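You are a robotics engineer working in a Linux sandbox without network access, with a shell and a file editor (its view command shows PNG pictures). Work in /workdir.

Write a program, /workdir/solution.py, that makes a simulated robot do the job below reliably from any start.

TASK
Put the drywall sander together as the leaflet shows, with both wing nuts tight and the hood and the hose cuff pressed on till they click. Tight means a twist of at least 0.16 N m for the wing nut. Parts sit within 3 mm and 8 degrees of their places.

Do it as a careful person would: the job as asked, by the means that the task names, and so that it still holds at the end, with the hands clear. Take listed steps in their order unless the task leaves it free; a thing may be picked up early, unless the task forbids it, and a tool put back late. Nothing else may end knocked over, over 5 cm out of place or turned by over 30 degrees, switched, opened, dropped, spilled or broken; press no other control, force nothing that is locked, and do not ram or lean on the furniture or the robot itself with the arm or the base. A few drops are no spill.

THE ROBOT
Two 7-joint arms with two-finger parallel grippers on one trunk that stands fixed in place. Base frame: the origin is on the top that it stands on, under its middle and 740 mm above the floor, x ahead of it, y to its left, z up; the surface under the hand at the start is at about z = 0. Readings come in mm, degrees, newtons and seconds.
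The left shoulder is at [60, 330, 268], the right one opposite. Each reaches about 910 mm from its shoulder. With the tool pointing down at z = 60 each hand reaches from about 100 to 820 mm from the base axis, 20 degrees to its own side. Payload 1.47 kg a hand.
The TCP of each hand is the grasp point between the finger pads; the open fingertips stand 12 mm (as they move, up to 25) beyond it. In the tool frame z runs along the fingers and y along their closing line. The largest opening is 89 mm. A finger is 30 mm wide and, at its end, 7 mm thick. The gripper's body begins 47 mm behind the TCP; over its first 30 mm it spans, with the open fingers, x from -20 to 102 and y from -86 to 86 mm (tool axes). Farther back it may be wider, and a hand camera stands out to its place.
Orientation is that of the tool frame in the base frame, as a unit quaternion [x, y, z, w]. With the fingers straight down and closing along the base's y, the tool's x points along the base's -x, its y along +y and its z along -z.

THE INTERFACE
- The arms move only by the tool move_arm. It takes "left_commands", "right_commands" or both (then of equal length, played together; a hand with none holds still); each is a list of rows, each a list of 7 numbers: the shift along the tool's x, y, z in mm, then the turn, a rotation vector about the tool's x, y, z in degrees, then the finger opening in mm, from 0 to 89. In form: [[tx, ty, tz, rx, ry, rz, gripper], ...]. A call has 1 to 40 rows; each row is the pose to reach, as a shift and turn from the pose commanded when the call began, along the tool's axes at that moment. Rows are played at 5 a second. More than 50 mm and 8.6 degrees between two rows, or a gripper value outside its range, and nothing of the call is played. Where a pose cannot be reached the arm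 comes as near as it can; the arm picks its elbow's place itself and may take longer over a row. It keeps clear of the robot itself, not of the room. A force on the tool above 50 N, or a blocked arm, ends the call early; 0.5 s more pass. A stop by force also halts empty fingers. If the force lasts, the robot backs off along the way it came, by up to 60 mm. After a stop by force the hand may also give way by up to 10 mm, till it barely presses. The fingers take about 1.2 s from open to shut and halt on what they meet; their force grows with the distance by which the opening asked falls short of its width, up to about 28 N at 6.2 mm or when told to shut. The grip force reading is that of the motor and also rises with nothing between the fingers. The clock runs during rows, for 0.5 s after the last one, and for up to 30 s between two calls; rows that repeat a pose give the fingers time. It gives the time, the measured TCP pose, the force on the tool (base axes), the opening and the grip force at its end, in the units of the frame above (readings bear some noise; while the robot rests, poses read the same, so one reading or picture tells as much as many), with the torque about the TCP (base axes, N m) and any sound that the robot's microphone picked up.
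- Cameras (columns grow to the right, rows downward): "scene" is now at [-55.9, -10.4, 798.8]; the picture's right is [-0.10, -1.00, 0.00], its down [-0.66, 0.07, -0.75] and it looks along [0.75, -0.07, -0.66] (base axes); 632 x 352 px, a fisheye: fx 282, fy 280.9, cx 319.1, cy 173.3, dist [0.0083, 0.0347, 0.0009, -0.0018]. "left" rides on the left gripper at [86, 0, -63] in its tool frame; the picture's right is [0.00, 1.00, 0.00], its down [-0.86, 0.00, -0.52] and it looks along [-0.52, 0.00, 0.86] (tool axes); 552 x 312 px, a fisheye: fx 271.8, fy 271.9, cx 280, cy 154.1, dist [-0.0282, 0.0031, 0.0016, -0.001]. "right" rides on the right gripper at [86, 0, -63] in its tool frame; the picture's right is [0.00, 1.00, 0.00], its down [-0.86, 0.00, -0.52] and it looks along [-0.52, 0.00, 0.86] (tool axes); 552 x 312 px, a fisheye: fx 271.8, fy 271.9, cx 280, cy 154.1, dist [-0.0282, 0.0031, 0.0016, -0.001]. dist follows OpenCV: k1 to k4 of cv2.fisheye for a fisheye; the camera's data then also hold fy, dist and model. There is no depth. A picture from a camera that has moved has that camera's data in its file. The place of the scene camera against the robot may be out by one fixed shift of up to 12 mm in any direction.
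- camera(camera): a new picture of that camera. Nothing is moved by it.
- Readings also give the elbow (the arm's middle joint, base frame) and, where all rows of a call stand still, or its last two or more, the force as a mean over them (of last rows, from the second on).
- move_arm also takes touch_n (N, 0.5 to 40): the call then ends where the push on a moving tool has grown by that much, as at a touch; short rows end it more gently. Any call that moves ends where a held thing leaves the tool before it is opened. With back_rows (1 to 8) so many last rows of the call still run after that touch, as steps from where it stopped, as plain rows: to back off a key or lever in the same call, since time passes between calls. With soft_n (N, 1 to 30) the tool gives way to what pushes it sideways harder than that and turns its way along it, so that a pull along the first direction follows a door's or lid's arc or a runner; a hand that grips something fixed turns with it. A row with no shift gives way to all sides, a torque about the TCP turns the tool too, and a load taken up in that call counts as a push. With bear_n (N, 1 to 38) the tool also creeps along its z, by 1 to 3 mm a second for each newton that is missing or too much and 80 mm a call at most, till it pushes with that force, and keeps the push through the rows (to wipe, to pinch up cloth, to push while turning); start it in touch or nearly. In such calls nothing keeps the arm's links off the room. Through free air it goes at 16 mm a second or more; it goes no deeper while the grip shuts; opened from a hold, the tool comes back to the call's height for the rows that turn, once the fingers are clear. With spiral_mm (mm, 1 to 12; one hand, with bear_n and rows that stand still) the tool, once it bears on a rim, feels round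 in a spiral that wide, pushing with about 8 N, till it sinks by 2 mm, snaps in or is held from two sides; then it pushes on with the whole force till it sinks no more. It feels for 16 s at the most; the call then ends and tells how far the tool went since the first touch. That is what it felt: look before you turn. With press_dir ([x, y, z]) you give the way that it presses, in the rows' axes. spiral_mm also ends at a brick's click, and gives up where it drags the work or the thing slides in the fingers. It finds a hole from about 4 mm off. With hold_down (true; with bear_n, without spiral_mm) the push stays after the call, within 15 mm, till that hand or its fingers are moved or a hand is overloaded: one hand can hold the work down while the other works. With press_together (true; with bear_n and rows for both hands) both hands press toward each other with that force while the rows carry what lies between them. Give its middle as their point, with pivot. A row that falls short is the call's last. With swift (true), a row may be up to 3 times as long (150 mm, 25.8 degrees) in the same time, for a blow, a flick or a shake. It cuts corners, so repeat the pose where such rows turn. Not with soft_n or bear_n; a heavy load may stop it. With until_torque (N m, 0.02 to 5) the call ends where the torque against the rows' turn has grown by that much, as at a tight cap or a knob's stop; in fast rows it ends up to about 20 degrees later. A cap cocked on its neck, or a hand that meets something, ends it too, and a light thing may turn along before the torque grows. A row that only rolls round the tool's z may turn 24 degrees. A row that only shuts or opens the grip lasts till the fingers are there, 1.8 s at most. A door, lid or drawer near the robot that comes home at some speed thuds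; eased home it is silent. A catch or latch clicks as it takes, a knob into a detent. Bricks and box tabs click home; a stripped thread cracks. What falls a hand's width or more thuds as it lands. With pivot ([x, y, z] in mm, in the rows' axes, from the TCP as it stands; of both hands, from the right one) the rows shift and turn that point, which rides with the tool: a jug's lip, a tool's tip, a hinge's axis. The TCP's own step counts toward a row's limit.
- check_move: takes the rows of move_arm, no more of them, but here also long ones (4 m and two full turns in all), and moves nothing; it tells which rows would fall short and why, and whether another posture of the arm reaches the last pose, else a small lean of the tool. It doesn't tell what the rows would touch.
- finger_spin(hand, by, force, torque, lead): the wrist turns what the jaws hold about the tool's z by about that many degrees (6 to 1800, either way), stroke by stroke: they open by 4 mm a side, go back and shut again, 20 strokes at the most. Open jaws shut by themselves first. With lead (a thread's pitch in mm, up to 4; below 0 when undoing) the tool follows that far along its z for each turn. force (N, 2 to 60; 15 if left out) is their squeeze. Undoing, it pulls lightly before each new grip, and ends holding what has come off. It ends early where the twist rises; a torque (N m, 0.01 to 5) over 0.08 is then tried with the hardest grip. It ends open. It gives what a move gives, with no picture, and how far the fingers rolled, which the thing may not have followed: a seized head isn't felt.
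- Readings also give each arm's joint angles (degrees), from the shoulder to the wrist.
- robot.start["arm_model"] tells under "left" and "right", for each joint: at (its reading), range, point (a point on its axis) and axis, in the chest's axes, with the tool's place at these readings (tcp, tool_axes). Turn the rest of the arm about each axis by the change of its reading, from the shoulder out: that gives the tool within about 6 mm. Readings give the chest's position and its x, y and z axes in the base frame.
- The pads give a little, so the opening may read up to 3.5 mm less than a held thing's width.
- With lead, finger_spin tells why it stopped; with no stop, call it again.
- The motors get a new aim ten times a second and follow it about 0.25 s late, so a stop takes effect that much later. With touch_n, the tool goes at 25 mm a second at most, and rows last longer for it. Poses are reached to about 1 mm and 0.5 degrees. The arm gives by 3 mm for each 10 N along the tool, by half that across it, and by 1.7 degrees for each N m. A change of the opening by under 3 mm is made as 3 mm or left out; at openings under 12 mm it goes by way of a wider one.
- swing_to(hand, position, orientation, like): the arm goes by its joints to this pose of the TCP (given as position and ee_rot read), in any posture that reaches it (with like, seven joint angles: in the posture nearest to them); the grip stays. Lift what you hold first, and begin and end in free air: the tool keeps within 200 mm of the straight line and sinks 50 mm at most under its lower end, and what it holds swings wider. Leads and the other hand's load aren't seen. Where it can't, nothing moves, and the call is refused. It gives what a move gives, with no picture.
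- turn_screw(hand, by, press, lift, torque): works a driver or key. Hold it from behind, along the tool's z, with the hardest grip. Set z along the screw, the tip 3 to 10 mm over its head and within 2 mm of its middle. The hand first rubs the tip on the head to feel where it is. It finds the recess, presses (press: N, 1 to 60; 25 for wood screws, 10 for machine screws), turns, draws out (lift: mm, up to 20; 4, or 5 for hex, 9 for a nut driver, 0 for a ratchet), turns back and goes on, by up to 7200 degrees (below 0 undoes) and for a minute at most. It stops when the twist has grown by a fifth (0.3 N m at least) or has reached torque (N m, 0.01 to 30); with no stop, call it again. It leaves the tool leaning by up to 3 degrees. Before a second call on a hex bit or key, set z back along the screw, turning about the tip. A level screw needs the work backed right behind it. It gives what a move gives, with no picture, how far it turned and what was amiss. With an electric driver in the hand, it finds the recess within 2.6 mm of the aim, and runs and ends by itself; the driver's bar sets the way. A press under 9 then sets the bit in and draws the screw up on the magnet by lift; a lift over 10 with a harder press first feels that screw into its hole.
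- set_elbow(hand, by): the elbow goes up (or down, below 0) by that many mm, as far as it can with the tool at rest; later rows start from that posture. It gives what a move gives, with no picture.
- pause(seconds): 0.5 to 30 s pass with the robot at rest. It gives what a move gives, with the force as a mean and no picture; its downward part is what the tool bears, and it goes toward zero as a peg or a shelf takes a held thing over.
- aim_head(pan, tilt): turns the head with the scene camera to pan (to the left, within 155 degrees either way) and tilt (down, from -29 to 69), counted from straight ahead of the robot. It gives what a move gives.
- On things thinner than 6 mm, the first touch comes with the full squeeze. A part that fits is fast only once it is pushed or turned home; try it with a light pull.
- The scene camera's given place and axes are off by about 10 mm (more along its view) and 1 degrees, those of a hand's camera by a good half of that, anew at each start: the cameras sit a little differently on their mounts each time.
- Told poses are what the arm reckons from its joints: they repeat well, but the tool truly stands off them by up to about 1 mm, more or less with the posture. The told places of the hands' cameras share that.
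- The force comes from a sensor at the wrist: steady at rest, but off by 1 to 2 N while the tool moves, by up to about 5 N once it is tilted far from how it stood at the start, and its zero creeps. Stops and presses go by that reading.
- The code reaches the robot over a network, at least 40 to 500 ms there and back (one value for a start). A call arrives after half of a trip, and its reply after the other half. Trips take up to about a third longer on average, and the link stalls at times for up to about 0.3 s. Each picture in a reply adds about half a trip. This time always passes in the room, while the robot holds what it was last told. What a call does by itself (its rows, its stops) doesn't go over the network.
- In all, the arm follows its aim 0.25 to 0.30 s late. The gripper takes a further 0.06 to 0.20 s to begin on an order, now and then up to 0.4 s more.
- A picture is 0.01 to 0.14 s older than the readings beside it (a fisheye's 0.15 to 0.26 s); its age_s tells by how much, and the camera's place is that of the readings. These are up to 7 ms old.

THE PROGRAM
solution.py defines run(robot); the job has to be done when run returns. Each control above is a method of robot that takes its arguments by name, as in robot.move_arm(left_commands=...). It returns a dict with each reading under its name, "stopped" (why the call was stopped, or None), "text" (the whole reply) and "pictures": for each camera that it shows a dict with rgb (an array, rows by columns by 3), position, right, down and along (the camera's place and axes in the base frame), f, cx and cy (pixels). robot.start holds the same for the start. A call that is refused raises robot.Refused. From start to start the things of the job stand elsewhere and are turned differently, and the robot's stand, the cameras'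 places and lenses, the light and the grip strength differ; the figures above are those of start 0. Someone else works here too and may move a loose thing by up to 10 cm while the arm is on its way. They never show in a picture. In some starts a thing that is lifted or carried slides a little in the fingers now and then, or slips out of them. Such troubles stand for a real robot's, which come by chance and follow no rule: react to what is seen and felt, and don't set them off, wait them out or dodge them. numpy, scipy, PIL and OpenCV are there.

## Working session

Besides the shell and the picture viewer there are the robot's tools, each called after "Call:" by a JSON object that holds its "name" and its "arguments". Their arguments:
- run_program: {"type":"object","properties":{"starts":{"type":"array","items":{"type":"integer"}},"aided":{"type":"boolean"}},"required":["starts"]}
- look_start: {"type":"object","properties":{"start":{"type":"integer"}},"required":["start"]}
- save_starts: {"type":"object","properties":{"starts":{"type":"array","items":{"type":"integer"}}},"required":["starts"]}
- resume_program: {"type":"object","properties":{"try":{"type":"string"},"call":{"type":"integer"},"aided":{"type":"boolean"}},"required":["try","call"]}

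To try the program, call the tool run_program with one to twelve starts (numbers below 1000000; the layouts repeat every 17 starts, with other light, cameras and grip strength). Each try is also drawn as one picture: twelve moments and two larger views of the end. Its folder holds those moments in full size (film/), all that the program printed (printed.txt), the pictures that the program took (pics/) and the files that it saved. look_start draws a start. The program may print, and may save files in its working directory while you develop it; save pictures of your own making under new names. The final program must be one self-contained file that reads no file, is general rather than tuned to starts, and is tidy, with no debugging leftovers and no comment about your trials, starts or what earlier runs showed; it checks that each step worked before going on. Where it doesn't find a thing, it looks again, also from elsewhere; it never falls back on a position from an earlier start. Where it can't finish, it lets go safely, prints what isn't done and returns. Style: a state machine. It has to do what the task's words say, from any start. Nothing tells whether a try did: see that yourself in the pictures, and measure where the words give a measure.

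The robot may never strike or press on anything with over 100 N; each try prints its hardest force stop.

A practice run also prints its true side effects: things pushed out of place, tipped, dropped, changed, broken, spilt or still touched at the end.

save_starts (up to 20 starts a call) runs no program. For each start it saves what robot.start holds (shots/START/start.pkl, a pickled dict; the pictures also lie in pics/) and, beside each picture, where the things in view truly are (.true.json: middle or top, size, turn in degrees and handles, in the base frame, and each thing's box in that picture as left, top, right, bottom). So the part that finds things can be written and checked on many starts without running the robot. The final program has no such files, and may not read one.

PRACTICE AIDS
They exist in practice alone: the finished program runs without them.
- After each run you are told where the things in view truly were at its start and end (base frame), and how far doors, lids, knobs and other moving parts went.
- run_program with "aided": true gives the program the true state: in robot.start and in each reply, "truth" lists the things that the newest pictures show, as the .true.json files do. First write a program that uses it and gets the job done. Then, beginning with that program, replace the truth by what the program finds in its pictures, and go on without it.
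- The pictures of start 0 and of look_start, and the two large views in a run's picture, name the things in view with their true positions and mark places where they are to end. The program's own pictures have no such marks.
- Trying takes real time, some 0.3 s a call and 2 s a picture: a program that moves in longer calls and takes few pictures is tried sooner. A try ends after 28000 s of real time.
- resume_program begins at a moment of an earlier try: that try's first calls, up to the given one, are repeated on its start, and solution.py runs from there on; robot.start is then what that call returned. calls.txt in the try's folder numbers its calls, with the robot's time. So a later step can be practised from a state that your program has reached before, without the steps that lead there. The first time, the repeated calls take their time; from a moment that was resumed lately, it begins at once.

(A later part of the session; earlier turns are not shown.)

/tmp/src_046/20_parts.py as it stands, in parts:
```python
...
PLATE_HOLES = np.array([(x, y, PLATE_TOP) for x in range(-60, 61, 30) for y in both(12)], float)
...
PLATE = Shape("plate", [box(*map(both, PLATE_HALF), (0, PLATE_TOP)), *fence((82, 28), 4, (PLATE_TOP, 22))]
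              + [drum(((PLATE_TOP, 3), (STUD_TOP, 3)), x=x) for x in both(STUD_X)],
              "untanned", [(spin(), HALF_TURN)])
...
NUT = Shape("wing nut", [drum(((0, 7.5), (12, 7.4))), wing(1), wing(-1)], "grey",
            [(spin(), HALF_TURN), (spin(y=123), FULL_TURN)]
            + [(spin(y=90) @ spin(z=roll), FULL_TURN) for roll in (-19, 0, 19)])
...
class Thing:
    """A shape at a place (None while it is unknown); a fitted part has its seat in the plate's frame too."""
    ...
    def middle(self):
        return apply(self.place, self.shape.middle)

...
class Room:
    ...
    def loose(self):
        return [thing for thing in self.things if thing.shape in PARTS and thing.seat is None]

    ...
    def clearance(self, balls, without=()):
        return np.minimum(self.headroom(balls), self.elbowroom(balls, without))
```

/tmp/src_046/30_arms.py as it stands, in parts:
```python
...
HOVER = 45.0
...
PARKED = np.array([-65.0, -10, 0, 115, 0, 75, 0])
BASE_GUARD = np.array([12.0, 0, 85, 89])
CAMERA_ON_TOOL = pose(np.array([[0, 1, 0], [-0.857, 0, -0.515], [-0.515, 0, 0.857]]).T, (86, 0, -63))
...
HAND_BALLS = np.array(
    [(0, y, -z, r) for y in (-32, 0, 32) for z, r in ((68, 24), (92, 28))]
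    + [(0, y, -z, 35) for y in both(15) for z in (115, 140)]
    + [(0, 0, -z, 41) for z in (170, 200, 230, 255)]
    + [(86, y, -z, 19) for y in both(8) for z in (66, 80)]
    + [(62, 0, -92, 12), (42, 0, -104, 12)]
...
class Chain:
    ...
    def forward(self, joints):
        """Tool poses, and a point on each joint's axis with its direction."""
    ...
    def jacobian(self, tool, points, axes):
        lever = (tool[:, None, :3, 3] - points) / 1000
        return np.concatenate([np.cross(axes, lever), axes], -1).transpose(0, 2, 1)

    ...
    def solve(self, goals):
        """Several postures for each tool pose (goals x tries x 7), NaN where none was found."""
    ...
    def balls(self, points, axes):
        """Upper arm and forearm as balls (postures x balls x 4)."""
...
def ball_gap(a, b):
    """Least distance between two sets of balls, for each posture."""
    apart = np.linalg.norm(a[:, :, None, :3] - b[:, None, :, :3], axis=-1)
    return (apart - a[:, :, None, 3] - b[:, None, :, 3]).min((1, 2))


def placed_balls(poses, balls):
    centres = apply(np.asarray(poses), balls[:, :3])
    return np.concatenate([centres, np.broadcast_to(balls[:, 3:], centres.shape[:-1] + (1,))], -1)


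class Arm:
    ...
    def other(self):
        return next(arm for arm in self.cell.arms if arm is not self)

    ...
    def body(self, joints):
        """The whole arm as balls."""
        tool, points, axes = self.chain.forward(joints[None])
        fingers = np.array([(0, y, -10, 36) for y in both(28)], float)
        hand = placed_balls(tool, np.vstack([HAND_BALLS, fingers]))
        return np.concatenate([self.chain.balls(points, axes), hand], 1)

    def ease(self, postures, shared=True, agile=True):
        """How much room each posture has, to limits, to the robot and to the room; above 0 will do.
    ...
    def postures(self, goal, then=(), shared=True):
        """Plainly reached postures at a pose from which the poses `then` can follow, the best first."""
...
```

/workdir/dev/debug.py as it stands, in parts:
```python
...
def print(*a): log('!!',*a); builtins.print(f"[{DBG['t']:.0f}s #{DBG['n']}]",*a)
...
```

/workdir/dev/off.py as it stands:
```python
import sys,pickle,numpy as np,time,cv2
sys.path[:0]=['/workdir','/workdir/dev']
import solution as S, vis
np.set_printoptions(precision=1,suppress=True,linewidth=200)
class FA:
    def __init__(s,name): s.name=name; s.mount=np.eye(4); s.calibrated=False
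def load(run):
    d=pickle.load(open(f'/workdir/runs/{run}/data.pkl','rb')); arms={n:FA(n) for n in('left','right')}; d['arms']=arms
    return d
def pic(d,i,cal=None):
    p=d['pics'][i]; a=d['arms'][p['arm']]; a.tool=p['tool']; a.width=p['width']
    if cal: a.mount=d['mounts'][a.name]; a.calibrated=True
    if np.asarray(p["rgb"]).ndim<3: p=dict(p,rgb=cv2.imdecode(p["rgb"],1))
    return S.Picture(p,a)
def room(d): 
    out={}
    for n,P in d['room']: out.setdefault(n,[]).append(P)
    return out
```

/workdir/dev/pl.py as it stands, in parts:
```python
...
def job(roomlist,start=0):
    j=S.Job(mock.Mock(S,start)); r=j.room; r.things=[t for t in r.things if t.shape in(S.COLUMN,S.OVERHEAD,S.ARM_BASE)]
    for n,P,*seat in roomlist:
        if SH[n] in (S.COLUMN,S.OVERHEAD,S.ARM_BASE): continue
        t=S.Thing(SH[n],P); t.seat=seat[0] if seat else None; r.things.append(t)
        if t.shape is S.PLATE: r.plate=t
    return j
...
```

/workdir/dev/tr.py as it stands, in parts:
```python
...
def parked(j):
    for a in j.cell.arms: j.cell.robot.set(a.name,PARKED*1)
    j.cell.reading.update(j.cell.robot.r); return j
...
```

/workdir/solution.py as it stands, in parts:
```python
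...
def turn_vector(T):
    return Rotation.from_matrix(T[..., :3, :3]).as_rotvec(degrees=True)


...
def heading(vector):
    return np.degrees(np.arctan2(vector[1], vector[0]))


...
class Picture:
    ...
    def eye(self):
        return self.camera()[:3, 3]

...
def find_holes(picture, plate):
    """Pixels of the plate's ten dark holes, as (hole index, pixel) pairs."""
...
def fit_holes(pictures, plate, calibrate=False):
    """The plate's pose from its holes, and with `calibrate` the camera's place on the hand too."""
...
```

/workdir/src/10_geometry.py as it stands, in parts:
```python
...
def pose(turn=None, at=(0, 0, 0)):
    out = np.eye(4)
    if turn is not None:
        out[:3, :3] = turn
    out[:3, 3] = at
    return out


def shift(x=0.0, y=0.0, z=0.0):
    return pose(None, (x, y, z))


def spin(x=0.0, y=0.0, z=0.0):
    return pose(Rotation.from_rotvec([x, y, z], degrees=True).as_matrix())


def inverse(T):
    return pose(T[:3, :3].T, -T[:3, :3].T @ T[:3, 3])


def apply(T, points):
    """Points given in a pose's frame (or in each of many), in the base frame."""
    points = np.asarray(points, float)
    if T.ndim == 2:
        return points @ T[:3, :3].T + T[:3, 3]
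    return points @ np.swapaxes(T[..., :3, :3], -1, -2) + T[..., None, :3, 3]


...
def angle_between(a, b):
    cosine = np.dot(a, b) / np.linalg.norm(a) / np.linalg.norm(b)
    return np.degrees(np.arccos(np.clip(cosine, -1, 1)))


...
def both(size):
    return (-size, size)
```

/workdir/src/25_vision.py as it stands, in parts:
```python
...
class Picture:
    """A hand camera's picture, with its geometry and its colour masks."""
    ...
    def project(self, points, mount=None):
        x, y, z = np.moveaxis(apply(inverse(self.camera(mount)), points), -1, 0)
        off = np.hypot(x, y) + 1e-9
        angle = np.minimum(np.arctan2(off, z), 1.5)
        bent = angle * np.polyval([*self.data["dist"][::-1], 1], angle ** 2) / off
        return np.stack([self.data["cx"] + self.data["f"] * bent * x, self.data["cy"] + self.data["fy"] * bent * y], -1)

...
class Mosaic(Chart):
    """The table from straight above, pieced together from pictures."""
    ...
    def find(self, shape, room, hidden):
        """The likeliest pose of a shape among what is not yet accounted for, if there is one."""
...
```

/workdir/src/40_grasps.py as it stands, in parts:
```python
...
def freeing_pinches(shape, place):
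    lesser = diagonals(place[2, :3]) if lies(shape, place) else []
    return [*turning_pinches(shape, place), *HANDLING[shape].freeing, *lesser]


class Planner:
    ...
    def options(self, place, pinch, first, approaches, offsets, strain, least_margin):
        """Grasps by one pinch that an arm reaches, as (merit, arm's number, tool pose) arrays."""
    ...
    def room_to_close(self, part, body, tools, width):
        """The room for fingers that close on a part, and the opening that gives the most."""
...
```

```bash
cd /workdir; cat dev/ed.py dev/pl.py | head -80; grep -n "def fit_holes" -B32 -A50 src/25_vision.py; head -20 runs/046_start30/log.txt
```

```text
def sub(f,a,b):
    f='/workdir/src/'+f; t=open(f).read(); assert t.count(a)==1,(f,a,t.count(a)); open(f,'w').write(t.replace(a,b))
def between(f,a,b,new):
    """replace from a up to (not including) b; b None = end"""
    f='/workdir/src/'+f; t=open(f).read(); assert t.count(a)==1,(f,a,t.count(a)); i=t.index(a); j=len(t) if b is None else t.index(b,i+1)
    open(f,'w').write(t[:i]+new+t[j:])
import os; os.chdir('/tmp')
from off import *
import mock
SH={s.name:s for s in vars(S).values() if isinstance(s,S.Shape)}
def job(roomlist,start=0):
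    j=S.Job(mock.Mock(S,start)); r=j.room; r.things=[t for t in r.things if t.shape in(S.COLUMN,S.OVERHEAD,S.ARM_BASE)]
    for n,P,*seat in roomlist:
        if SH[n] in (S.COLUMN,S.OVERHEAD,S.ARM_BASE): continue
        t=S.Thing(SH[n],P); t.seat=seat[0] if seat else None; r.things.append(t)
        if t.shape is S.PLATE: r.plate=t
    return j
def simulate(j):
    out=[]
    for j.step in range(8):
        j.choose(); part=j.part
        for k in range(4):
            t=time.process_time(); p=j.planner.plan(part,j.arm); t=time.process_time()-t
            if not p: out.append(f'{part.shape.name.split()[-1]}:FAIL({t:.0f}s)'); part.seat=j.room.seats(part.shape)[0]; break
            g=p.grasp; T=part.place@g.tool; j.arm=g.arm
            if p.seats: part.seat=p.seats[0]; out.append(f'{part.shape.name.split()[-1]}:{g.arm.name[0]}'+(f'({t:.0f}s)' if t>2 else '')); break
            out.append(f'[{g.arm.name[0]} w{g.width:.0f}/{g.opening:.0f} l{S.lean_angles(-T[:3,2]):.0f} t{S.lean_angles(p.places[0][:3,2]):.0f} {t:.0f}s]'); part.place=S.settled(part.shape,p.places[0])
        j.room.move_plate(j.room.plate.place)
    return ' '.join(out)
if __name__=='__main__':
    for run in sys.argv[1:]:
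        d=load(run); print(run,simulate(job(d['plans'][0]['room'] if 'plans' in d else d['room'])),flush=True)
407-            return None
408-        return refine_board(place, [picture for picture, _ in best_looks(self.pictures, place[:3, 3], 150, (), 4)])
409-
410-
411-def find_holes(picture, plate):
412-    """Pixels of the plate's ten dark holes, as (hole index, pixel) pairs."""
413-    chart = Chart(apply(plate, (0, 0, PLATE_TOP)), (90, 42), 3.0, heading(plate[:3, 0]))
414-    pixels = chart.pixels(picture)
415-    light, view = sample(picture.light, pixels), sample(picture.open_view(), pixels)
416-    radius = np.hypot(*np.mgrid[-24:25, -24:25]) / chart.scale
417-    disc, rim = radius < 4, (radius > 6) & (radius < 7.5)
418-    darkness = cv2.filter2D(light, -1, rim / rim.sum() - disc / disc.sum()) * (cv2.erode(view, np.ones((41, 41))) > 0.99)
419-    expected = chart.cells(apply(plate, PLATE_HOLES)).round().astype(int)
420-    loose = cv2.dilate(darkness, np.ones((13, 13)))
421-    x, y = (np.arange(-36, 37),) * 2
422-    total = sum(loose[np.ix_(v + y, u + x)] for u, v in expected)
423-    offset = np.array(cv2.minMaxLoc(cv2.GaussianBlur(total, (0, 0), 3))[3]) - 36
424-    holes = []
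425-    for index, (u, v) in enumerate(expected + offset):
426-        _, best, _, cell = cv2.minMaxLoc(darkness[v - 14:v + 15, u - 14:u + 15])
427-        u, v = np.array(cell) + (u - 14, v - 14)
428-        patch = np.exp(light[v - 24:v + 25, u - 24:u + 25])
429-        if best > 0.3 and patch.shape == disc.shape:
430-            inside, outside = np.median(patch[disc]), np.median(patch[rim])
431-            weight = ramp(patch, 0.7 * outside + 0.3 * inside, 0.3 * outside + 0.7 * inside) * (radius < 7)
432-            if abs(weight.sum() / chart.scale ** 2 / (np.pi * 25) - 1) < 0.25 and weight[rim].mean() < 0.1:
433-                moments = cv2.moments(weight)
434-                centre = np.array([moments["m10"], moments["m01"]]) / moments["m00"] + (u - 24, v - 24)
435-                holes.append((index, picture.project(chart.points(centre))))
436-    return holes
437-
438-
439:def fit_holes(pictures, plate, calibrate=False):
440-    """The plate's pose from its holes, and with `calibrate` the camera's place on the hand too."""
441-    seen = [(picture, holes) for picture in pictures for holes in [find_holes(picture, plate)] if len(holes) >= 5]
442-    fewest = 3 if calibrate else 1
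443-    if len(seen) < fewest:
444-        return None
445-
446-    def unpack(x):
447-        mount = shift(*x[3:6]) @ spin(*x[6:9]) if calibrate else None
448-        return shift(*x[:2]) @ plate @ spin(z=x[2]), mount
449-
450-    def misfit(x):
451-        place, mount = unpack(x)
452-        errors = [picture.project(apply(place, PLATE_HOLES[[i for i, _ in holes]]), mount) - [p for _, p in holes]
453-                  for picture, holes in seen]
454-        return np.r_[np.concatenate(errors).ravel(), x[3:6] / 12, x[6:9] / 1.0]
455-
456-    while True:
457-        fit = least_squares(misfit, np.zeros(9 if calibrate else 3), loss="soft_l1", f_scale=0.7)
458-        errors = [np.sqrt(np.mean(part ** 2))
459-                  for part in np.split(fit.fun, np.cumsum([2 * len(holes) for _, holes in seen]))[:-1]]
460-        if max(errors) < 1.5:
461-            return unpack(fit.x)
462-        del seen[np.argmax(errors)]
463-        if len(seen) < fewest:
464-            return None
[66s c4 #50] mount left [-22.6  -7.6  -6.8] [-0.35, 4.84, -2.48] 9
[96s c6 #69] mount right [-1.8  0.4  6. ] [-0.12, 0.01, -0.51] 9
[96s c34 #69] surveyed; missing [] boards 2
[96s c34 #69] plan none clamp bar 0s
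[174s c35 #98]    blocked: no clear way for the right arm [ -1.5   0.5  49.9 131.2  -9.8  64.8 157.2] [328.1 -76.5 110.6] [-17.5   4.2   0. ] 77
[179s c35 #104] measured r clamp bar [ 314.9 -130.6   11.1] yaw 93.2 tilt 0 err [ 0.9 -0.6  0.1] true yaw -87.0 tilt 0 match 0.98
[179s c35 #104] plan r seats 2 w 26/42 lean 0 tool [ 0.   0.  27.4] room 2.5 0s
[179s c35 #104] PICK
[186s c36 #110] plate r plate [279.5 183.9  17. ] yaw 122.8 tilt 0 err [ 1.5 -0.1 -0. ] true yaw 123.0 tilt 0 match 0.73
[188s c36 #111]     grip 42 -> 42.3 z 208.4 208.4 F [-0.5  0.   0.4]
[193s c36 #117]   confirm 0.97 [ 0.1 -0.1 -0.1]
[197s c36 #118]     feel [ 315.7 -130.2   33.1] - goal [ 314.9 -130.7   33.4] F [-0.4 -0.3  0.6]
[199s c36 #119]     grip 16 -> 26.0 z 33.1 33.1 F [-0.3  0.   0.9]
[200s c36 #120]   take width 26.0
[200s c36 #120] FIT
[208s c36 #124]     lower [341.5  89.5  61.1] touch exp z 61.0 F 7 w 26.0
[209s c36 #125]   ledge +0.1
[213s c36 #127]     lower [344.8  83.1  55.5] - exp z 61.1 F 7 w 26.0
[216s c36 #128]     lower [344.7  83.3  43. ] touch exp z 41.1 F 7 w 26.0
[216s c36 #128]   inserted, depth 18.1
```

```bash
cd /workdir; grep -v "lower\|weigh\|feel" runs/046_start16/log.txt | tail -60 | cut -c1-230
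```

```text
[754s c118 #420]     grip 48 -> 47.9 z 80.6 80.6 F [-0.7 -0.1  0.9]
[754s c118 #421]    check: (row 21: the arm would meet the robot's body; short by 2.0 mm and 4.0 degrees; another posture of the arm reaches the last pose)
[760s c118 #425]    check: (row 2: the arm would meet the robot's body; short by 3.0 mm and 5.0 degrees; another posture of the arm reaches the last pose)
[760s c118 #426]    check: (row 2: the arm would meet the robot's body; short by 3.0 mm and 5.0 degrees; another posture of the arm reaches the last pose)
[760s c118 #426]    blocked: no clear way for the right arm [ 19.1 -29.7  38.4 169.5  10.1  70.5 -12.7] [ 139.2 -261.8   74. ] [-31.8  16.8   0. ] -118
[760s c118 #426] !! pick: no clear way for the right arm
[760s c118 #426] RECOVER
[762s c123 #427] plan none wing nut 4s
[776s c124 #434] measured r wing nut [ 132.4 -266.8    7.7] yaw -94.3 tilt 96 err [-0.6  0.2  0.7] true yaw 107.0 tilt 90 match 0.89
[776s c128 #434] plan none wing nut 4s
[776s c128 #434] MAKE_ROOM
[776s c134 #434] plan none wing nut 5s
[776s c135 #434] !! make_room: no way to take the wing nut
[776s c135 #434] RECOVER
[790s c140 #435] plan none wing nut 5s
[796s c141 #438] measured r wing nut [ 132.4 -267.1    7.5] yaw -88.7 tilt 95 err [-0.6 -0.1  0.5] true yaw 107.0 tilt 90 match 0.88
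[796s c145 #438] plan none wing nut 4s
[796s c145 #438] MAKE_ROOM
[796s c150 #438] plan none wing nut 5s
[796s c151 #438] !! make_room: no way to take the wing nut
[796s c151 #438] RECOVER
[844s c164 #471] surveyed; missing [] boards 2
[844s c169 #471] plan none wing nut 5s
[863s c169 #473]    blocked: the right arm has no posture for that pose [-38.2 -11.  -24.4 115.   -4.7  75.2   9.5] [ 106.  -196.6   80.2] [-26.7  -9.4   0. ] 109
[871s c170 #479] measured r wing nut [ 132.3 -267.6    7.4] yaw -75.6 tilt 91 err [-0.7 -0.6  0.4] true yaw 107.0 tilt 90 match 0.81
[871s c175 #479] plan none wing nut 4s
[871s c175 #479] MAKE_ROOM
[871s c181 #479] plan none wing nut 5s
[871s c181 #479] !! make_room: no way to take the wing nut
[871s c181 #479] RECOVER
[885s c186 #480] plan none wing nut 5s
[896s c187 #489] measured r wing nut [ 132.3 -267.6    7.5] yaw -71.8 tilt 90 err [-0.7 -0.6  0.5] true yaw 107.0 tilt 90 match 0.84
[896s c192 #489] plan none wing nut 5s
[896s c192 #489] MAKE_ROOM
[896s c199 #489] plan none wing nut 6s
[896s c199 #489] !! make_room: no way to take the wing nut
[896s c199 #489] RECOVER
[911s c204 #490] plan none wing nut 5s
[920s c206 #496] measured r wing nut [ 132.4 -267.7    7.4] yaw -75.6 tilt 91 err [-0.6 -0.7  0.4] true yaw 107.0 tilt 90 match 0.82
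[920s c211 #496] plan none wing nut 5s
[920s c211 #496] MAKE_ROOM
[920s c216 #496] plan none wing nut 5s
[920s c217 #496] !! make_room: no way to take the wing nut
[920s c217 #496] RECOVER
[969s c227 #529] surveyed; missing [] boards 2
[969s c231 #529] plan none wing nut 4s
[990s c232 #537] measured r wing nut [ 132.5 -267.7    7.4] yaw -73.6 tilt 90 err [-0.5 -0.7  0.4] true yaw 107.0 tilt 90 match 0.84
[990s c237 #537] plan none wing nut 4s
[990s c237 #537] MAKE_ROOM
[990s c242 #537] plan none wing nut 5s
[990s c243 #537] !! make_room: no way to take the wing nut
[990s c243 #537] RECOVER
[1004s c247 #538] plan none wing nut 4s
[1013s c249 #544] measured r wing nut [ 132.6 -267.6    7.4] yaw -75.7 tilt 91 err [-0.4 -0.6  0.4] true yaw 107.0 tilt 90 match 0.87
[1013s c254 #544] plan none wing nut 5s
[1013s c254 #544] MAKE_ROOM
[1013s c260 #544] plan none wing nut 6s
[1013s c261 #544] !! make_room: no way to take the wing nut
[1013s c261 #544] !! not done: wing nut, dust grid, hood, suction ring, hose cuff
[1032s c261 #547] !! cpu 261 swings 28 bar:1 bar:1 nut:1 T0.31/6.0 slid-rim
```

```bash
cd /workdir/dev; cat off.py; cat > t25.py <<'E'
from tr import *
import solution as S
d=load('046_start30')
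ps=[p for p in d['pics'] if p['arm']=='left' and p['n']<=50]
print([(p['n'],p['state']) for p in ps])
pl=[x for x in ps[-1]['room'] if x[0]=='plate'][0][1]; print(pl[:3,3],heading(pl[:3,0])); print([t for t in ps[-1]['truth'] if t['name']=='sander plate'])
pics=[pic(p,np.eye(4)) if pic.__code__.co_argcount>1 else pic(p) for p in ps]
for p in pics: print(len(find_holes(p,pl)),p.eye)
f=fit_holes(pics,pl,True); print(f[0][:3,3],f[1][:3,3],turn_vector(f[1]))
E
OMP_NUM_THREADS=1 python3 t25.py
```

```text
import sys,pickle,numpy as np,time,cv2
sys.path[:0]=['/workdir','/workdir/dev']
import solution as S, vis
np.set_printoptions(precision=1,suppress=True,linewidth=200)
class FA:
    def __init__(s,name): s.name=name; s.mount=np.eye(4); s.calibrated=False
def load(run):
    d=pickle.load(open(f'/workdir/runs/{run}/data.pkl','rb')); arms={n:FA(n) for n in('left','right')}; d['arms']=arms
    return d
def pic(d,i,cal=None):
    p=d['pics'][i]; a=d['arms'][p['arm']]; a.tool=p['tool']; a.width=p['width']
    if cal: a.mount=d['mounts'][a.name]; a.calibrated=True
    if np.asarray(p["rgb"]).ndim<3: p=dict(p,rgb=cv2.imdecode(p["rgb"],1))
    return S.Picture(p,a)
def room(d): 
    out={}
    for n,P in d['room']: out.setdefault(n,[]).append(P)
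    return outTraceback (most recent call last):
  File "/workdir/dev/t25.py", line 3, in <module>
    d=load('046_start30')
  File "/workdir/dev/off.py", line 8, in load
    d=pickle.load(open(f'/workdir/runs/{run}/data.pkl','rb')); arms={n:FA(n) for n in('left','right')}; d['arms']=arms
                  ~~~~^^^^^^^^^^^^^^^^^^^^^^^^^^^^^^^^^^^^^^
FileNotFoundError: [Errno 2] No such file or directory: '/workdir/runs/046_start30/data.pkl'
```

```bash
cd /workdir; ls runs/046_start30 runs/046_start30/pics | head -40; grep -h "mount" runs/04[1-6]*/log.txt | awk '{$1=$2=$3="";print}' | head -60
```

```text
runs/046_start30:
log.txt
pics
printed.txt
solution.py

runs/046_start30/pics:
000_left.json
000_left.png
000_right.json
000_right.png
000_scene.json
000_scene.png
008_right.json
008_right.png
012_right.json
012_right.png
015_right.json
015_right.png
019_right.json
019_right.png
022_right.json
022_right.png
030_left.json
030_left.png
034_left.json
034_left.png
037_left.json
037_left.png
040_left.json
040_left.png
044_left.json
044_left.png
049_left.json
049_left.png
052_left.json
052_left.png
056_left.json
056_left.png
060_left.json
   mount left [-3.3 0.2 2.5] [-0.18, -0.25, 0.28] 9
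   mount right [ 3.1 0.5 -10.4] [-0.19, -0.26, 0.15] 9
   mount left [-1.9 0.4 7.7] [-0.18, -0.63, -0.05] 9
   mount right [ 6.3 -3.2 -4.1] [-0.72, -1.32, -0.31] 9
   mount left [-0.5 -2.7 0.4] [0.1, -0.34, -0.01] 9
   mount right [-1.7 1. 5.4] [-0.49, 0.25, 0.18] 9
   mount left [1.9 3.3 5.6] [0.14, -0.22, -0.22] 9
   mount right [-2.8 0.1 6.7] [-0.5, -0.47, 0.04] 9
   mount left [-3.1 3.4 8.6] [-0.35, 0.02, 0.12] 9
   mount right [ 1.5 -2.4 -1. ] [-0.71, -0.92, 0.13] 9
   mount left [ 1.5 -7.2 8.4] [-0.92, -0.34, 0.03] 9
   mount right [-4.7 0.9 -0.2] [-0.58, 0.3, -0.06] 9
   mount left [-0.4 6.5 11.2] [0.29, -0.48, 0.33] 9
   mount right [-2.1 1.2 14.7] [-0.24, 0.06, 0.11] 9
   mount left [-2.9 0.9 0.3] [0.24, -0.0, -0.06] 9
   mount right [2.8 3.9 2.1] [0.18, -0.29, -0.64] 9
   mount left [-1.8 0.1 7.6] [-0.27, -0.64, -0.04] 9
   mount right [ 6.1 -2.8 -4. ] [-0.65, -1.28, -0.33] 9
   mount left [1.9 3.1 5.4] [0.09, -0.19, -0.22] 9
   mount right [-2.8 -0.1 6.1] [-0.56, -0.44, 0.02] 9
   mount left [-3.4 3.3 8.3] [-0.45, 0.11, 0.22] 9
   mount right [ 1.7 -2.6 -1.1] [-0.73, -0.96, 0.16] 9
   mount left [ 1.4 -7.2 8.4] [-0.97, -0.29, 0.11] 9
   mount right [-5.3 1.2 -0.2] [-0.53, 0.45, -0.12] 9
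   mount left [1.7 0.2 0.4] [0.22, -0.08, 0.39] 9
   mount right [ 3.6 -5. 5.2] [-0.4, -0.13, 0.5] 9
   mount left [-0.5 6.3 11.3] [0.22, -0.47, 0.4] 9
   mount right [-1.7 1.1 14.6] [-0.31, 0.02, 0.18] 9
   mount left [-1.9 0.2 7.6] [-0.19, -0.63, -0.09] 9
   mount right [ 6.1 -3.2 -4.2] [-0.71, -1.28, -0.36] 9
   mount left [1.8 3.6 5.2] [0.18, -0.16, -0.18] 9
   mount right [-3.1 -0.3 6.4] [-0.55, -0.4, 0.01] 9
   mount left [-3.5 3.6 8.1] [-0.36, 0.12, 0.19] 9
   mount right [ 1.4 -2.4 -1. ] [-0.72, -0.92, 0.09] 9
   mount left [ 1.5 -6.8 8.6] [-0.85, -0.36, 0.09] 9
   mount right [-4.8 1.2 -0.3] [-0.56, 0.36, -0.01] 9
   mount left [-0.7 6. 10.9] [0.2, -0.39, 0.35] 9
   mount right [-1.9 1.3 14.5] [-0.24, 0.04, 0.2] 9
   mount left [-3.2 6.8 7.1] [0.41, -0.52, -0.32] 9
   mount right [-4. -2.2 1.5] [0.29, 0.1, 0.63] 9
   mount left [-2. -5. 0.9] [-0.14, -0.72, -0.57] 9
   mount right [0.8 5.3 3.2] [0.67, -0.24, 0.37] 9
   mount left [-9.4 2.8 12.4] [-0.29, -0.4, -0.43] 9
   mount right [ 4.5 2.1 -3.8] [0.52, -0.9, 0.4] 9
   mount left [1.6 3.6 5.4] [0.18, -0.16, -0.18] 9
   mount right [-2.9 -0.4 6.3] [-0.58, -0.43, -0.03] 9
   mount left [ 1.9 0.4 -0.9] [0.54, 0.05, 0.07] 9
   mount right [-3.9 -5. 4.3] [0.24, 0.11, -0.17] 9
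   mount left [-4.8 3.4 13.3] [-0.07, -0.09, -0.28] 9
   mount right [-0.1 0.9 6.3] [-0.14, -0.55, 0.25] 9
   mount left [ 1.2 -0.8 0.7] [0.18, -0.03, 0.09] 9
   mount right [ 3.8 -5.4 5.2] [-0.47, -0.15, 0.47] 9
   mount left [-1.8 1.9 4.9] [-0.26, 0.13, -0.7] 9
   mount right [-7.6 10.3 1.7] [-0.41, -0.49, 0.22] 9
   mount left [-1.8 0.1 7.6] [-0.24, -0.64, -0.08] 9
   mount right [ 5.8 -3.3 -4.3] [-0.72, -1.18, -0.38] 9
   mount left [-5.2 0.1 12.5] [-0.36, -0.84, -0.47] 9
   mount right [ 2.3 2.3 -4.4] [-0.57, -0.18, 0.03] 9
   mount left [-3.4 -1.4 2. ] [-0.29, -0.43, -0.35] 9
   mount right [ 3.1 4.2 -8.3] [-0.52, 0.66, 0.18] 9
```

```bash
cd /workdir/dev; grep -n "class Picture" -A45 ../src/25_vision.py; cat ../runs/046_start30/pics/030_left.json | head -c 900; ls ../runs/046_start30/pics | grep left.png | head -14; grep -n "lean\|def Mock" mock.py | head -3
```

```text
28:class Picture:
29-    """A hand camera's picture, with its geometry and its colour masks."""
30-
31-    def __init__(self, data, arm):
32-        self.data, self.arm = data, arm
33-        self.tool, self.opening = arm.tool, arm.width
34-        axes = np.array([data["right"], data["down"], data["along"]], float).T
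35-        self.told = inverse(self.tool) @ pose(Rotation.from_matrix(axes).as_matrix(), data["position"])
36-        self.rgb = np.asarray(data["rgb"], np.float32)
37-        self.size = self.rgb.shape[1::-1]
38-        self.lit = cv2.erode((cv2.blur(self.rgb.max(2), (5, 5)) > 6).astype(np.uint8), np.ones((7, 7)))
39-        self.masks = self.colour_masks()
40-
41-    def colour_masks(self):
42-        """Soft masks, judged against the tan of the table so that a colour cast drops out."""
43-        red, green, blue = np.moveaxis(np.log(cv2.GaussianBlur(self.rgb, (0, 0), 0.7) + 6), 2, 0)
44-        warmth, redness = red - blue, red - green
45-        tan = (warmth > 0.25) & (warmth < 0.9) & (redness > 0.1 * warmth) & (redness < 0.6 * warmth) & (green > 4)
46-        if tan.sum() < 500:
47-            tan = self.lit > 0
48-        warmth, redness = warmth - np.median(warmth[tan]), redness - np.median(redness[tan])
49-        light = green - np.median(green[tan])
50-        table = ((np.abs(warmth) < 0.12) & (np.abs(redness) < 0.12) & (self.lit > 0)).astype(np.float32)
51-        self.light = light - soften(light * table, 40) / (soften(table, 40) + 0.02)
52-        masks = {"blue": ramp(warmth, -0.8, -1.3), "red": filled(ramp(redness, 0.3, 0.7))}
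53-        plain = (1 - ramp(warmth, -0.8, -1.1)) * (1 - masks["red"]) * self.lit
54-        black = ramp(self.light, -0.35, -0.6) * ramp(self.light + 2.5 * warmth, -0.7, -1.1)
55-        masks["black"] = filled(black * plain)
56-        masks["untanned"] = ramp(warmth, -0.13, -0.31)
57-        masks["grey"] = masks["untanned"] * plain
58-        masks["white"] = masks["grey"] * ramp(self.light, -0.45, -0.2)
59-        masks["slats"] = filled(cv2.morphologyEx(masks["white"], cv2.MORPH_CLOSE, np.ones((3, 3))))
60-        masks["hood"] = np.maximum(ramp(warmth, -0.7, -1.1), black)
61-        masks["paper"] = (masks["untanned"] + masks["white"]) / 2
62-        masks["steel"] = masks["grey"] * ramp(warmth, -0.31, -0.41)
63-        wood = np.clip(cv2.GaussianBlur(redness, (0, 0), 0.8), -0.03, 0.1)
64-        ridges = cv2.morphologyEx(wood, cv2.MORPH_TOPHAT, np.ones((11, 11)))
65-        masks["rim"] = ramp(ridges, 0.015, 0.06) * (1 - masks["red"])
66-        grooves = cv2.morphologyEx(self.light, cv2.MORPH_BLACKHAT, np.ones((9, 9)))
67-        masks["rim face"] = cv2.GaussianBlur(ramp(grooves, 0, 0.8) * masks["rim"], (0, 0), 1.2)
68-        return masks
69-
70-    def camera(self, mount=None):
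71-        mount = self.arm.mount if mount is None else mount
72-        return self.tool @ pose(mount[:3, :3] @ self.told[:3, :3], self.told[:3, 3] + mount[:3, 3])
73-
{"position": [213.9, -49.1, 395.0], "right": [-0.9268, -0.3755, -0.0018], "down": [-0.3701, 0.9126, 0.174], "along": [-0.0637, 0.1619, -0.9848], "f": 271.8, "cx": 280.0, "cy": 154.1, "fy": 271.9, "dist": [-0.0282, 0.0031, 0.0016, -0.001], "model": "fisheye", "age_s": 0.232}000_left.png
030_left.png
034_left.png
037_left.png
040_left.png
044_left.png
049_left.png
052_left.png
056_left.png
060_left.png
```

```bash
cd /workdir/dev; cat > t25.py <<'E'
from tr import *
import json
a=FA('left'); pics=[]
for n in (30,34,37,40,44,49,52,56,60):
    f=f'/workdir/runs/046_start30/pics/{n:03d}_left'; d=json.load(open(f+'.json')); d['rgb']=cv2.imread(f+'.png')[...,::-1]
    C=pose(Rotation.from_matrix(np.array([d['right'],d['down'],d['along']]).T).as_matrix(),d['position']); a.tool=C@inverse(CAMERA_ON_TOOL); a.width=89
    pics.append(Picture(d,a))
true=shift(278.0,184.0)@spin(z=123)
m=Mosaic(pics[:5]); j=job([]); pl=m.find(PLATE,j.room,[]); print(pl[:3,3],heading(pl[:3,0]))
for P in (true,pl):
  a.mount=np.eye(4); a.calibrated=False
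  for k in range(2):
    for p in pics:
        h=find_holes(p,P); print(len(h),p.eye,[i for i,_ in h],np.mean([q-p.project(apply(P,PLATE_HOLES[i])) for i,q in h],0) if h else '')
    f=fit_holes(pics,P,True); print(f[0][:3,3],f[1][:3,3],turn_vector(f[1])); P=f[0]; a.mount=f[1]; a.calibrated=True
E
OMP_NUM_THREADS=1 python3 t25.py
```

```text
[283.7 181.7   0. ] 122.62843943756017
2 [213.9 -49.1 395. ] [1, 9] [-1.4 -3. ]
10 [469.4  43.4 394.4] [0, 1, 2, 3, 4, 5, 6, 7, 8, 9] [-0.5 -3.5]
10 [362.8 118.1 394.8] [0, 1, 2, 3, 4, 5, 6, 7, 8, 9] [-0.7 -4.8]
4 [439.3 362.9 394.6] [0, 6, 8, 9] [ 0.8 -5.1]
0 [322.  591.  394.9] [] 
10 [235.4 182.  255. ] [0, 1, 2, 3, 4, 5, 6, 7, 8, 9] [ 3.  -5.2]
9 [272.2 100.7 194.4] [0, 1, 2, 3, 4, 5, 7, 8, 9] [ 1.7 -7.1]
10 [341.4 228.9 220.1] [0, 1, 2, 3, 4, 5, 6, 7, 8, 9] [ 3.5 -8.9]
10 [261.6 299.9 187.2] [0, 1, 2, 3, 4, 5, 6, 7, 8, 9] [ 5.7 -7.9]
[279.4 184.9   0. ] [-6.5 -5.3  4.3] [-0.7 -0.6 -0.2]
6 [217.1 -42.9 388.6] [0, 1, 3, 5, 7, 9] [ 0.6 -0.3]
10 [468.7  50.4 388. ] [0, 1, 2, 3, 4, 5, 6, 7, 8, 9] [ 0.  -0.1]
10 [362.1 125.1 388.4] [0, 1, 2, 3, 4, 5, 6, 7, 8, 9] [-0.1  0.2]
8 [434.3 367.9 388.2] [0, 2, 4, 5, 6, 7, 8, 9] [-0.3 -0.2]
1 [315.  591.6 388.5] [9] [-1.1  0.2]
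10 [241.4 178.4 248.6] [0, 1, 2, 3, 4, 5, 6, 7, 8, 9] [ 0.2 -0.4]
9 [277.8 106.8 189.7] [0, 1, 2, 3, 4, 5, 7, 8, 9] [-0.3  0.1]
10 [333.9 231.  214.6] [0, 1, 2, 3, 4, 5, 6, 7, 8, 9] [ 0.1 -0. ]
10 [257.2 292.6 183. ] [0, 1, 2, 3, 4, 5, 6, 7, 8, 9] [-0.   0.1]
[279.4 184.9   0. ] [-6.3 -5.3  4.2] [-0.7 -0.6 -0.2]
2 [213.9 -49.1 395. ] [1, 9] [ 1.5 -0.6]
10 [469.4  43.4 394.4] [0, 1, 2, 3, 4, 5, 6, 7, 8, 9] [ 0.4 -0.4]
10 [362.8 118.1 394.8] [0, 1, 2, 3, 4, 5, 6, 7, 8, 9] [ 0.2 -0.9]
4 [439.3 362.9 394.6] [0, 6, 8, 9] [-1.1 -1.9]
0 [322.  591.  394.9] [] 
10 [235.4 182.  255. ] [0, 1, 2, 3, 4, 5, 6, 7, 8, 9] [  7.1 -10.3]
9 [272.2 100.7 194.4] [0, 1, 2, 3, 4, 5, 7, 8, 9] [ 9.5 -4.7]
10 [341.4 228.9 220.1] [0, 1, 2, 3, 4, 5, 6, 7, 8, 9] [-2.1 -4.3]
10 [261.6 299.9 187.2] [0, 1, 2, 3, 4, 5, 6, 7, 8, 9] [ -1.1 -11.1]
[279.4 184.9   0. ] [-6.5 -5.3  4.3] [-0.7 -0.6 -0.2]
6 [217.1 -42.8 388.6] [0, 1, 3, 5, 7, 9] [ 0.6 -0.3]
10 [468.7  50.4 388. ] [0, 1, 2, 3, 4, 5, 6, 7, 8, 9] [ 0.  -0.1]
10 [362.1 125.1 388.4] [0, 1, 2, 3, 4, 5, 6, 7, 8, 9] [-0.1  0.2]
8 [434.2 367.8 388.3] [0, 2, 4, 5, 6, 7, 8, 9] [-0.3 -0.2]
1 [315.  591.5 388.5] [9] [-1.1  0.1]
10 [241.4 178.4 248.6] [0, 1, 2, 3, 4, 5, 6, 7, 8, 9] [ 0.2 -0.4]
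9 [277.8 106.8 189.8] [0, 1, 2, 3, 4, 5, 7, 8, 9] [-0.3  0.1]
10 [333.9 231.  214.6] [0, 1, 2, 3, 4, 5, 6, 7, 8, 9] [ 0.1 -0. ]
10 [257.3 292.6 183. ] [0, 1, 2, 3, 4, 5, 6, 7, 8, 9] [-0.   0.1]
[279.3 184.9   0. ] [-6.3 -5.3  4.2] [-0.7 -0.6 -0.2]
```

```bash
cd /workdir/dev; cat > t25.py <<'E'
from tr import *
import json
def P_(n,a):
    f=f'/workdir/runs/046_start30/pics/{n:03d}_{a.name}'; d=json.load(open(f+'.json')); d['rgb']=cv2.imread(f+'.png')[...,::-1]
    C=pose(Rotation.from_matrix(np.array([d['right'],d['down'],d['along']]).T).as_matrix(),d['position']); a.tool=C@inverse(CAMERA_ON_TOOL); a.width=89
    return Picture(d,a)
a=FA('left'); b=FA('right'); pics=[P_(n,a) for n in (30,34,37,40,44,49,52,56,60)]; rp=[P_(n,b) for n in (8,12,15,19,22)]
m=Mosaic(rp+pics[:5]); j=job([]); pl=m.find(PLATE,j.room,[]); print(pl[:3,3],heading(pl[:3,0]))
rng=np.random.default_rng(0)
for k in range(14):
    P=shift(*rng.normal(size=2)*4*(k>0))@pl; a.mount=np.eye(4); a.calibrated=False
    s=''
    for p in pics:
        h=find_holes(p,P); s+=f"{len(h)}{np.mean([q-p.project(apply(P,PLATE_HOLES[i])) for i,q in h],0).round().astype(int) if h else ''} "
    f=fit_holes(pics,P,True); print(P[:2,3],s,f and (f[0][:2,3],f[1][:3,3],turn_vector(f[1])))
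E
OMP_NUM_THREADS=1 python3 t25.py
```

```text
[284.1 180.6   0.1] 122.5422368789017
[284.1 180.6] 2[1 0] 10[0 0] 10[0 0] 4[-2 -2] 0 10[  8 -10] 9[10 -3] 10[-3 -5] 10[ -1 -12]  (array([279.4, 185. ]), array([-6.6, -5.3,  4.3]), array([-0.7, -0.6, -0.2]))
[286.6 181. ] 2[3 0] 10[1 1] 10[1 1] 4[-2  0] 0 10[  9 -13] 9[13 -4] 10[-5 -2] 10[ -5 -12]  (array([279.4, 185. ]), array([-6.6, -5.3,  4.3]), array([-0.7, -0.6, -0.2]))
[281.9 182.1] 2[ 1 -1] 10[ 0 -1] 10[ 0 -2] 4[-1 -3] 0 10[ 6 -9] 9[ 7 -5] 10[-1 -6] 10[  1 -11]  (array([279.4, 185. ]), array([-6.6, -5.3,  4.3]), array([-0.7, -0.6, -0.2]))
[289.3 184.4] 2[ 5 -1] 10[4 1] 10[4 1] 4[0 1] 0 10[  6 -17] 9[17 -8] 10[-3  3] 10[-9 -9]  (array([279.4, 185. ]), array([-6.6, -5.3,  4.3]), array([-0.7, -0.6, -0.2]))
[281.3 175.6] 2[-1  2] 10[-4  0] 10[-4  0] 4[-4 -3] 0 10[13 -6] 9[7 3] 10[ -7 -10] 10[  3 -17]  (array([279.4, 185. ]), array([-6.6, -5.3,  4.3]), array([-0.7, -0.6, -0.2]))
[281.6 180.8] 2[ 0 -1] 10[-1 -1] 10[-1 -2] 4[-1 -3] 0 10[ 7 -8] 9[ 7 -3] 10[-2 -7] 10[  2 -12]  (array([279.4, 185. ]), array([-6.6, -5.3,  4.3]), array([-0.7, -0.6, -0.2]))
[274.8 179.7] 2[-4 -2] 10[-4 -4] 10[-4 -5] 4[-1 -7] 0 10[6 0] 9[-2 -2] 10[  1 -14] 10[ 10 -12]  (array([279.4, 185. ]), array([-6.6, -5.3,  4.3]), array([-0.7, -0.6, -0.2]))
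[279.1 177.7] 2[-2  0] 10[-3 -1] 10[-4 -2] 4[-3 -5] 0 10[10 -4] 9[4 1] 10[ -4 -11] 10[  5 -15]  (array([279.4, 185. ]), array([-6.6, -5.3,  4.3]), array([-0.7, -0.6, -0.2]))
[281.9 179.4] 2[0 0] 10[-1  0] 10[-2 -1] 4[-2 -3] 0 10[ 9 -8] 9[ 7 -2] 10[-4 -7] 10[  2 -13]  (array([279.4, 185. ]), array([-6.6, -5.3,  4.3]), array([-0.7, -0.6, -0.2]))
[285.7 184.8] 2[ 3 -2] 10[3 0] 10[ 3 -1] 4[ 0 -1] 0 10[  5 -13] 9[12 -9] 10[ 0 -1] 10[-4 -8]  (array([279.4, 185. ]), array([-6.6, -5.3,  4.3]), array([-0.7, -0.6, -0.2]))
[283.6 186.1] 2[ 2 -3] 10[ 3 -2] 10[ 3 -3] 4[ 1 -2] 0 10[  3 -12] 9[  9 -10] 10[ 3 -2] 10[-2 -7]  (array([279.4, 185. ]), array([-6.6, -5.3,  4.3]), array([-0.7, -0.6, -0.2]))
[281.4 182. ] 2[ 0 -1] 10[ 0 -1] 10[-1 -2] 4[-1 -3] 0 10[ 6 -8] 9[ 6 -5] 10[ 0 -6] 10[  2 -11]  (array([279.4, 185. ]), array([-6.6, -5.3,  4.3]), array([-0.7, -0.6, -0.2]))
[287.7 181. ] 2[4 1] 10[1 2] 10[1 2] 4[-2  0] 0 10[  9 -14] 9[15 -4] 10[-5 -1] 10[ -6 -12]  (array([279.4, 185. ]), array([-6.6, -5.3,  4.3]), array([-0.7, -0.6, -0.2]))
[281.1 176.9] 2[-1  1] 10[-3  0] 10[-3  0] 4[-4 -3] 0 10[11 -6] 9[6 2] 10[ -6 -10] 10[  3 -16]  (array([279.4, 185. ]), array([-6.6, -5.3,  4.3]), array([-0.7, -0.6, -0.2]))
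```

```bash
cd /workdir/dev; cat > t26.py <<'E'
from tr import *
d=load('046_start16'); p=min(d['plans'],key=lambda p:abs(p['n']-479)); j=parked(job(p['room'])); P=j.planner
nut=min([t for t in j.room.loose() if t.shape is NUT and t.place is not None],key=lambda t:t.middle[2]); print(nut.middle,nut.place[:3,:3].T)
for t in j.room.things:
    if t.place is not None and np.linalg.norm(t.middle[:2]-nut.middle[:2])<260: print(t.shape.name,t.middle,heading(t.place[:3,0]))
R=j.cell.arms[1]; P.favourite=R; P.least_room=.8; print(R.chain.low,R.chain.high)
def margins(a,joints):
    tool, points, axes = a.chain.forward(joints)
    links, hand = a.chain.balls(points, axes), placed_balls(tool, HAND_BALLS)
    outer = np.concatenate([links[:, -3:], hand], 1)
    m=[np.minimum(joints - a.chain.low, a.chain.high - joints).min(1) - 4, ball_gap(outer, links[:, :5]) - 5, a.cell.room.clearance(links[:, 3:]) - 12,(np.linalg.svd(a.chain.jacobian(tool, points, axes), compute_uv=False)[:, -1]-.035)*500, ball_gap(np.concatenate([links, hand], 1), a.other.body(PARKED)) - 10]
    pads = apply(tool, [(0, y, 0) for y in both(20)]) - R.chain.shoulder * (1, 1, 0) - BASE_GUARD[:3]; pads[..., 2] = np.maximum(pads[..., 2], 0)
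    m.append(2 * (np.linalg.norm(pads, axis=-1).min(1) - BASE_GUARD[3]))
    return np.array(m).T
for pn in freeing_pinches(NUT,nut.place):
    if abs(nut.place[2,:3]@pn[1])>=.45: continue
    P.deadline=time.process_time()+30
    offsets=list(itertools.product(range(-12,13,2),np.arange(2,13,1.5)))
    now=nut.place[2,:3]; strain=lambda hands:np.array([angle_between(h,now) for h in hands])
    m,a,t=P.options(nut.place,pn,-now,np.arange(-60,61,6),offsets,strain,1.9); w=float(np.ptp(pn[0]@pn[1]))
    print(f'w {w:.0f} closing {nut.place[:3,:3]@pn[1]} options {len(m)}')
    if len(m):
        room,op=P.room_to_close(nut,Thing(NUT,nut.place),nut.place@t,w); seen=set()
        for i in np.argsort(-m):
            T=nut.place@t[i]; key=(a[i],*np.round(T[:3,2],2),*np.round(T[:3,1],1))
            if key in seen or room[i]<.8: continue
            seen.add(key); A=P.arms[a[i]]; q=A.chain.solve(T[None])[0]; q=q[~np.isnan(q[:,0])]; e=A.ease(q,False); k=e.argmax()
            print('   ',A.name[0],T[:3,3],(-T[:3,2]).round(2).tolist(),'room %.1f'%room[i],q[k].round(),margins(A,q[k:k+1])[0].round(),A.postures(shift(z=HOVER)@T,[T],False)[1][:1].round(2).tolist())
E
OMP_NUM_THREADS=1 python3 t26.py
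```

```text
[ 132.3 -267.6    7.4] [[ 0.1 -0.2 -1. ]
 [-0.3  0.9 -0.2]
 [ 1.   0.3 -0. ]]
arm base [  32.1 -330.1  100. ] 0.0
hose cuff [ 244.3 -266.1   36. ] -2.2387421815263853
suction ring [ 369.5 -260.9   14.9] -0.9530828997074836
wing nut [ 132.3 -267.6    7.4] -75.5812957387196
board [ 294.1 -190.1    3. ] 91.44925611339596
rim [ 294.1 -190.1    6. ] 91.44925611339596
[-175. -116. -175.   -3. -175.  -95. -163.] [175. 118. 175. 181. 175. 178. 163.]
w 21 closing [ 1.   0.3 -0. ] options 0
w 38 closing [-0.3  1.  -0. ] options 7
w 21 closing [ 1.   0.3 -0. ] options 0
w 21 closing [ 1.   0.3 -0. ] options 0
w 35 closing [-0.3  0.9 -0.2] options 0
w 32 closing [ 0.9 -0.5 -0. ] options 89
    l [ 134.8 -269.9   28.3] [0.14, 0.27, 0.95] room 2.4 [ 49.  40.  33. 110. -21.  23. 154.] [  5. 216.  28.  65.  -1. -12.] []
    l [ 135.7 -268.2   28.8] [0.19, 0.36, 0.91] room 2.8 [ 49.  39.  32. 115.  -8.  14. 142.] [ 17. 210.  28.  65.  21.  -8.] []
    l [ 137.  -265.8   29.1] [0.23, 0.44, 0.87] room 2.6 [ 79.  33.   3. 113.  61.  18.  87.] [ 64. 200.  21.  47.  44.  -3.] []
    r [ 137.9 -264.    29. ] [0.28, 0.52, 0.81] room 1.1 [ 51. -13.   1. 172.  -7.  57.  -4.] [  5.  50.  28.  42. 341.   1.] [0.05]
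    l [ 137.9 -264.    29. ] [0.28, 0.52, 0.81] room 1.1 [ 36.  44.  43. 122.  -2.  -0. 128.] [ 31. 199.  28.  65.  55.   1.] []
    l [ 139.7 -260.5   27.9] [0.35, 0.66, 0.67] room 0.8 [  71.   33.    6.  115.  103.   28. -138.] [ 21. 197.  28.  55.  43.   9.] []
    l [ 140.  -260.    26.9] [0.38, 0.71, 0.59] room 0.8 [ 67.  51.  -7. 109. -71. -50.  26.] [ 41. 222.  28.  40.  49.  10.] []
w 32 closing [ 0.5  0.9 -0. ] options 0
```

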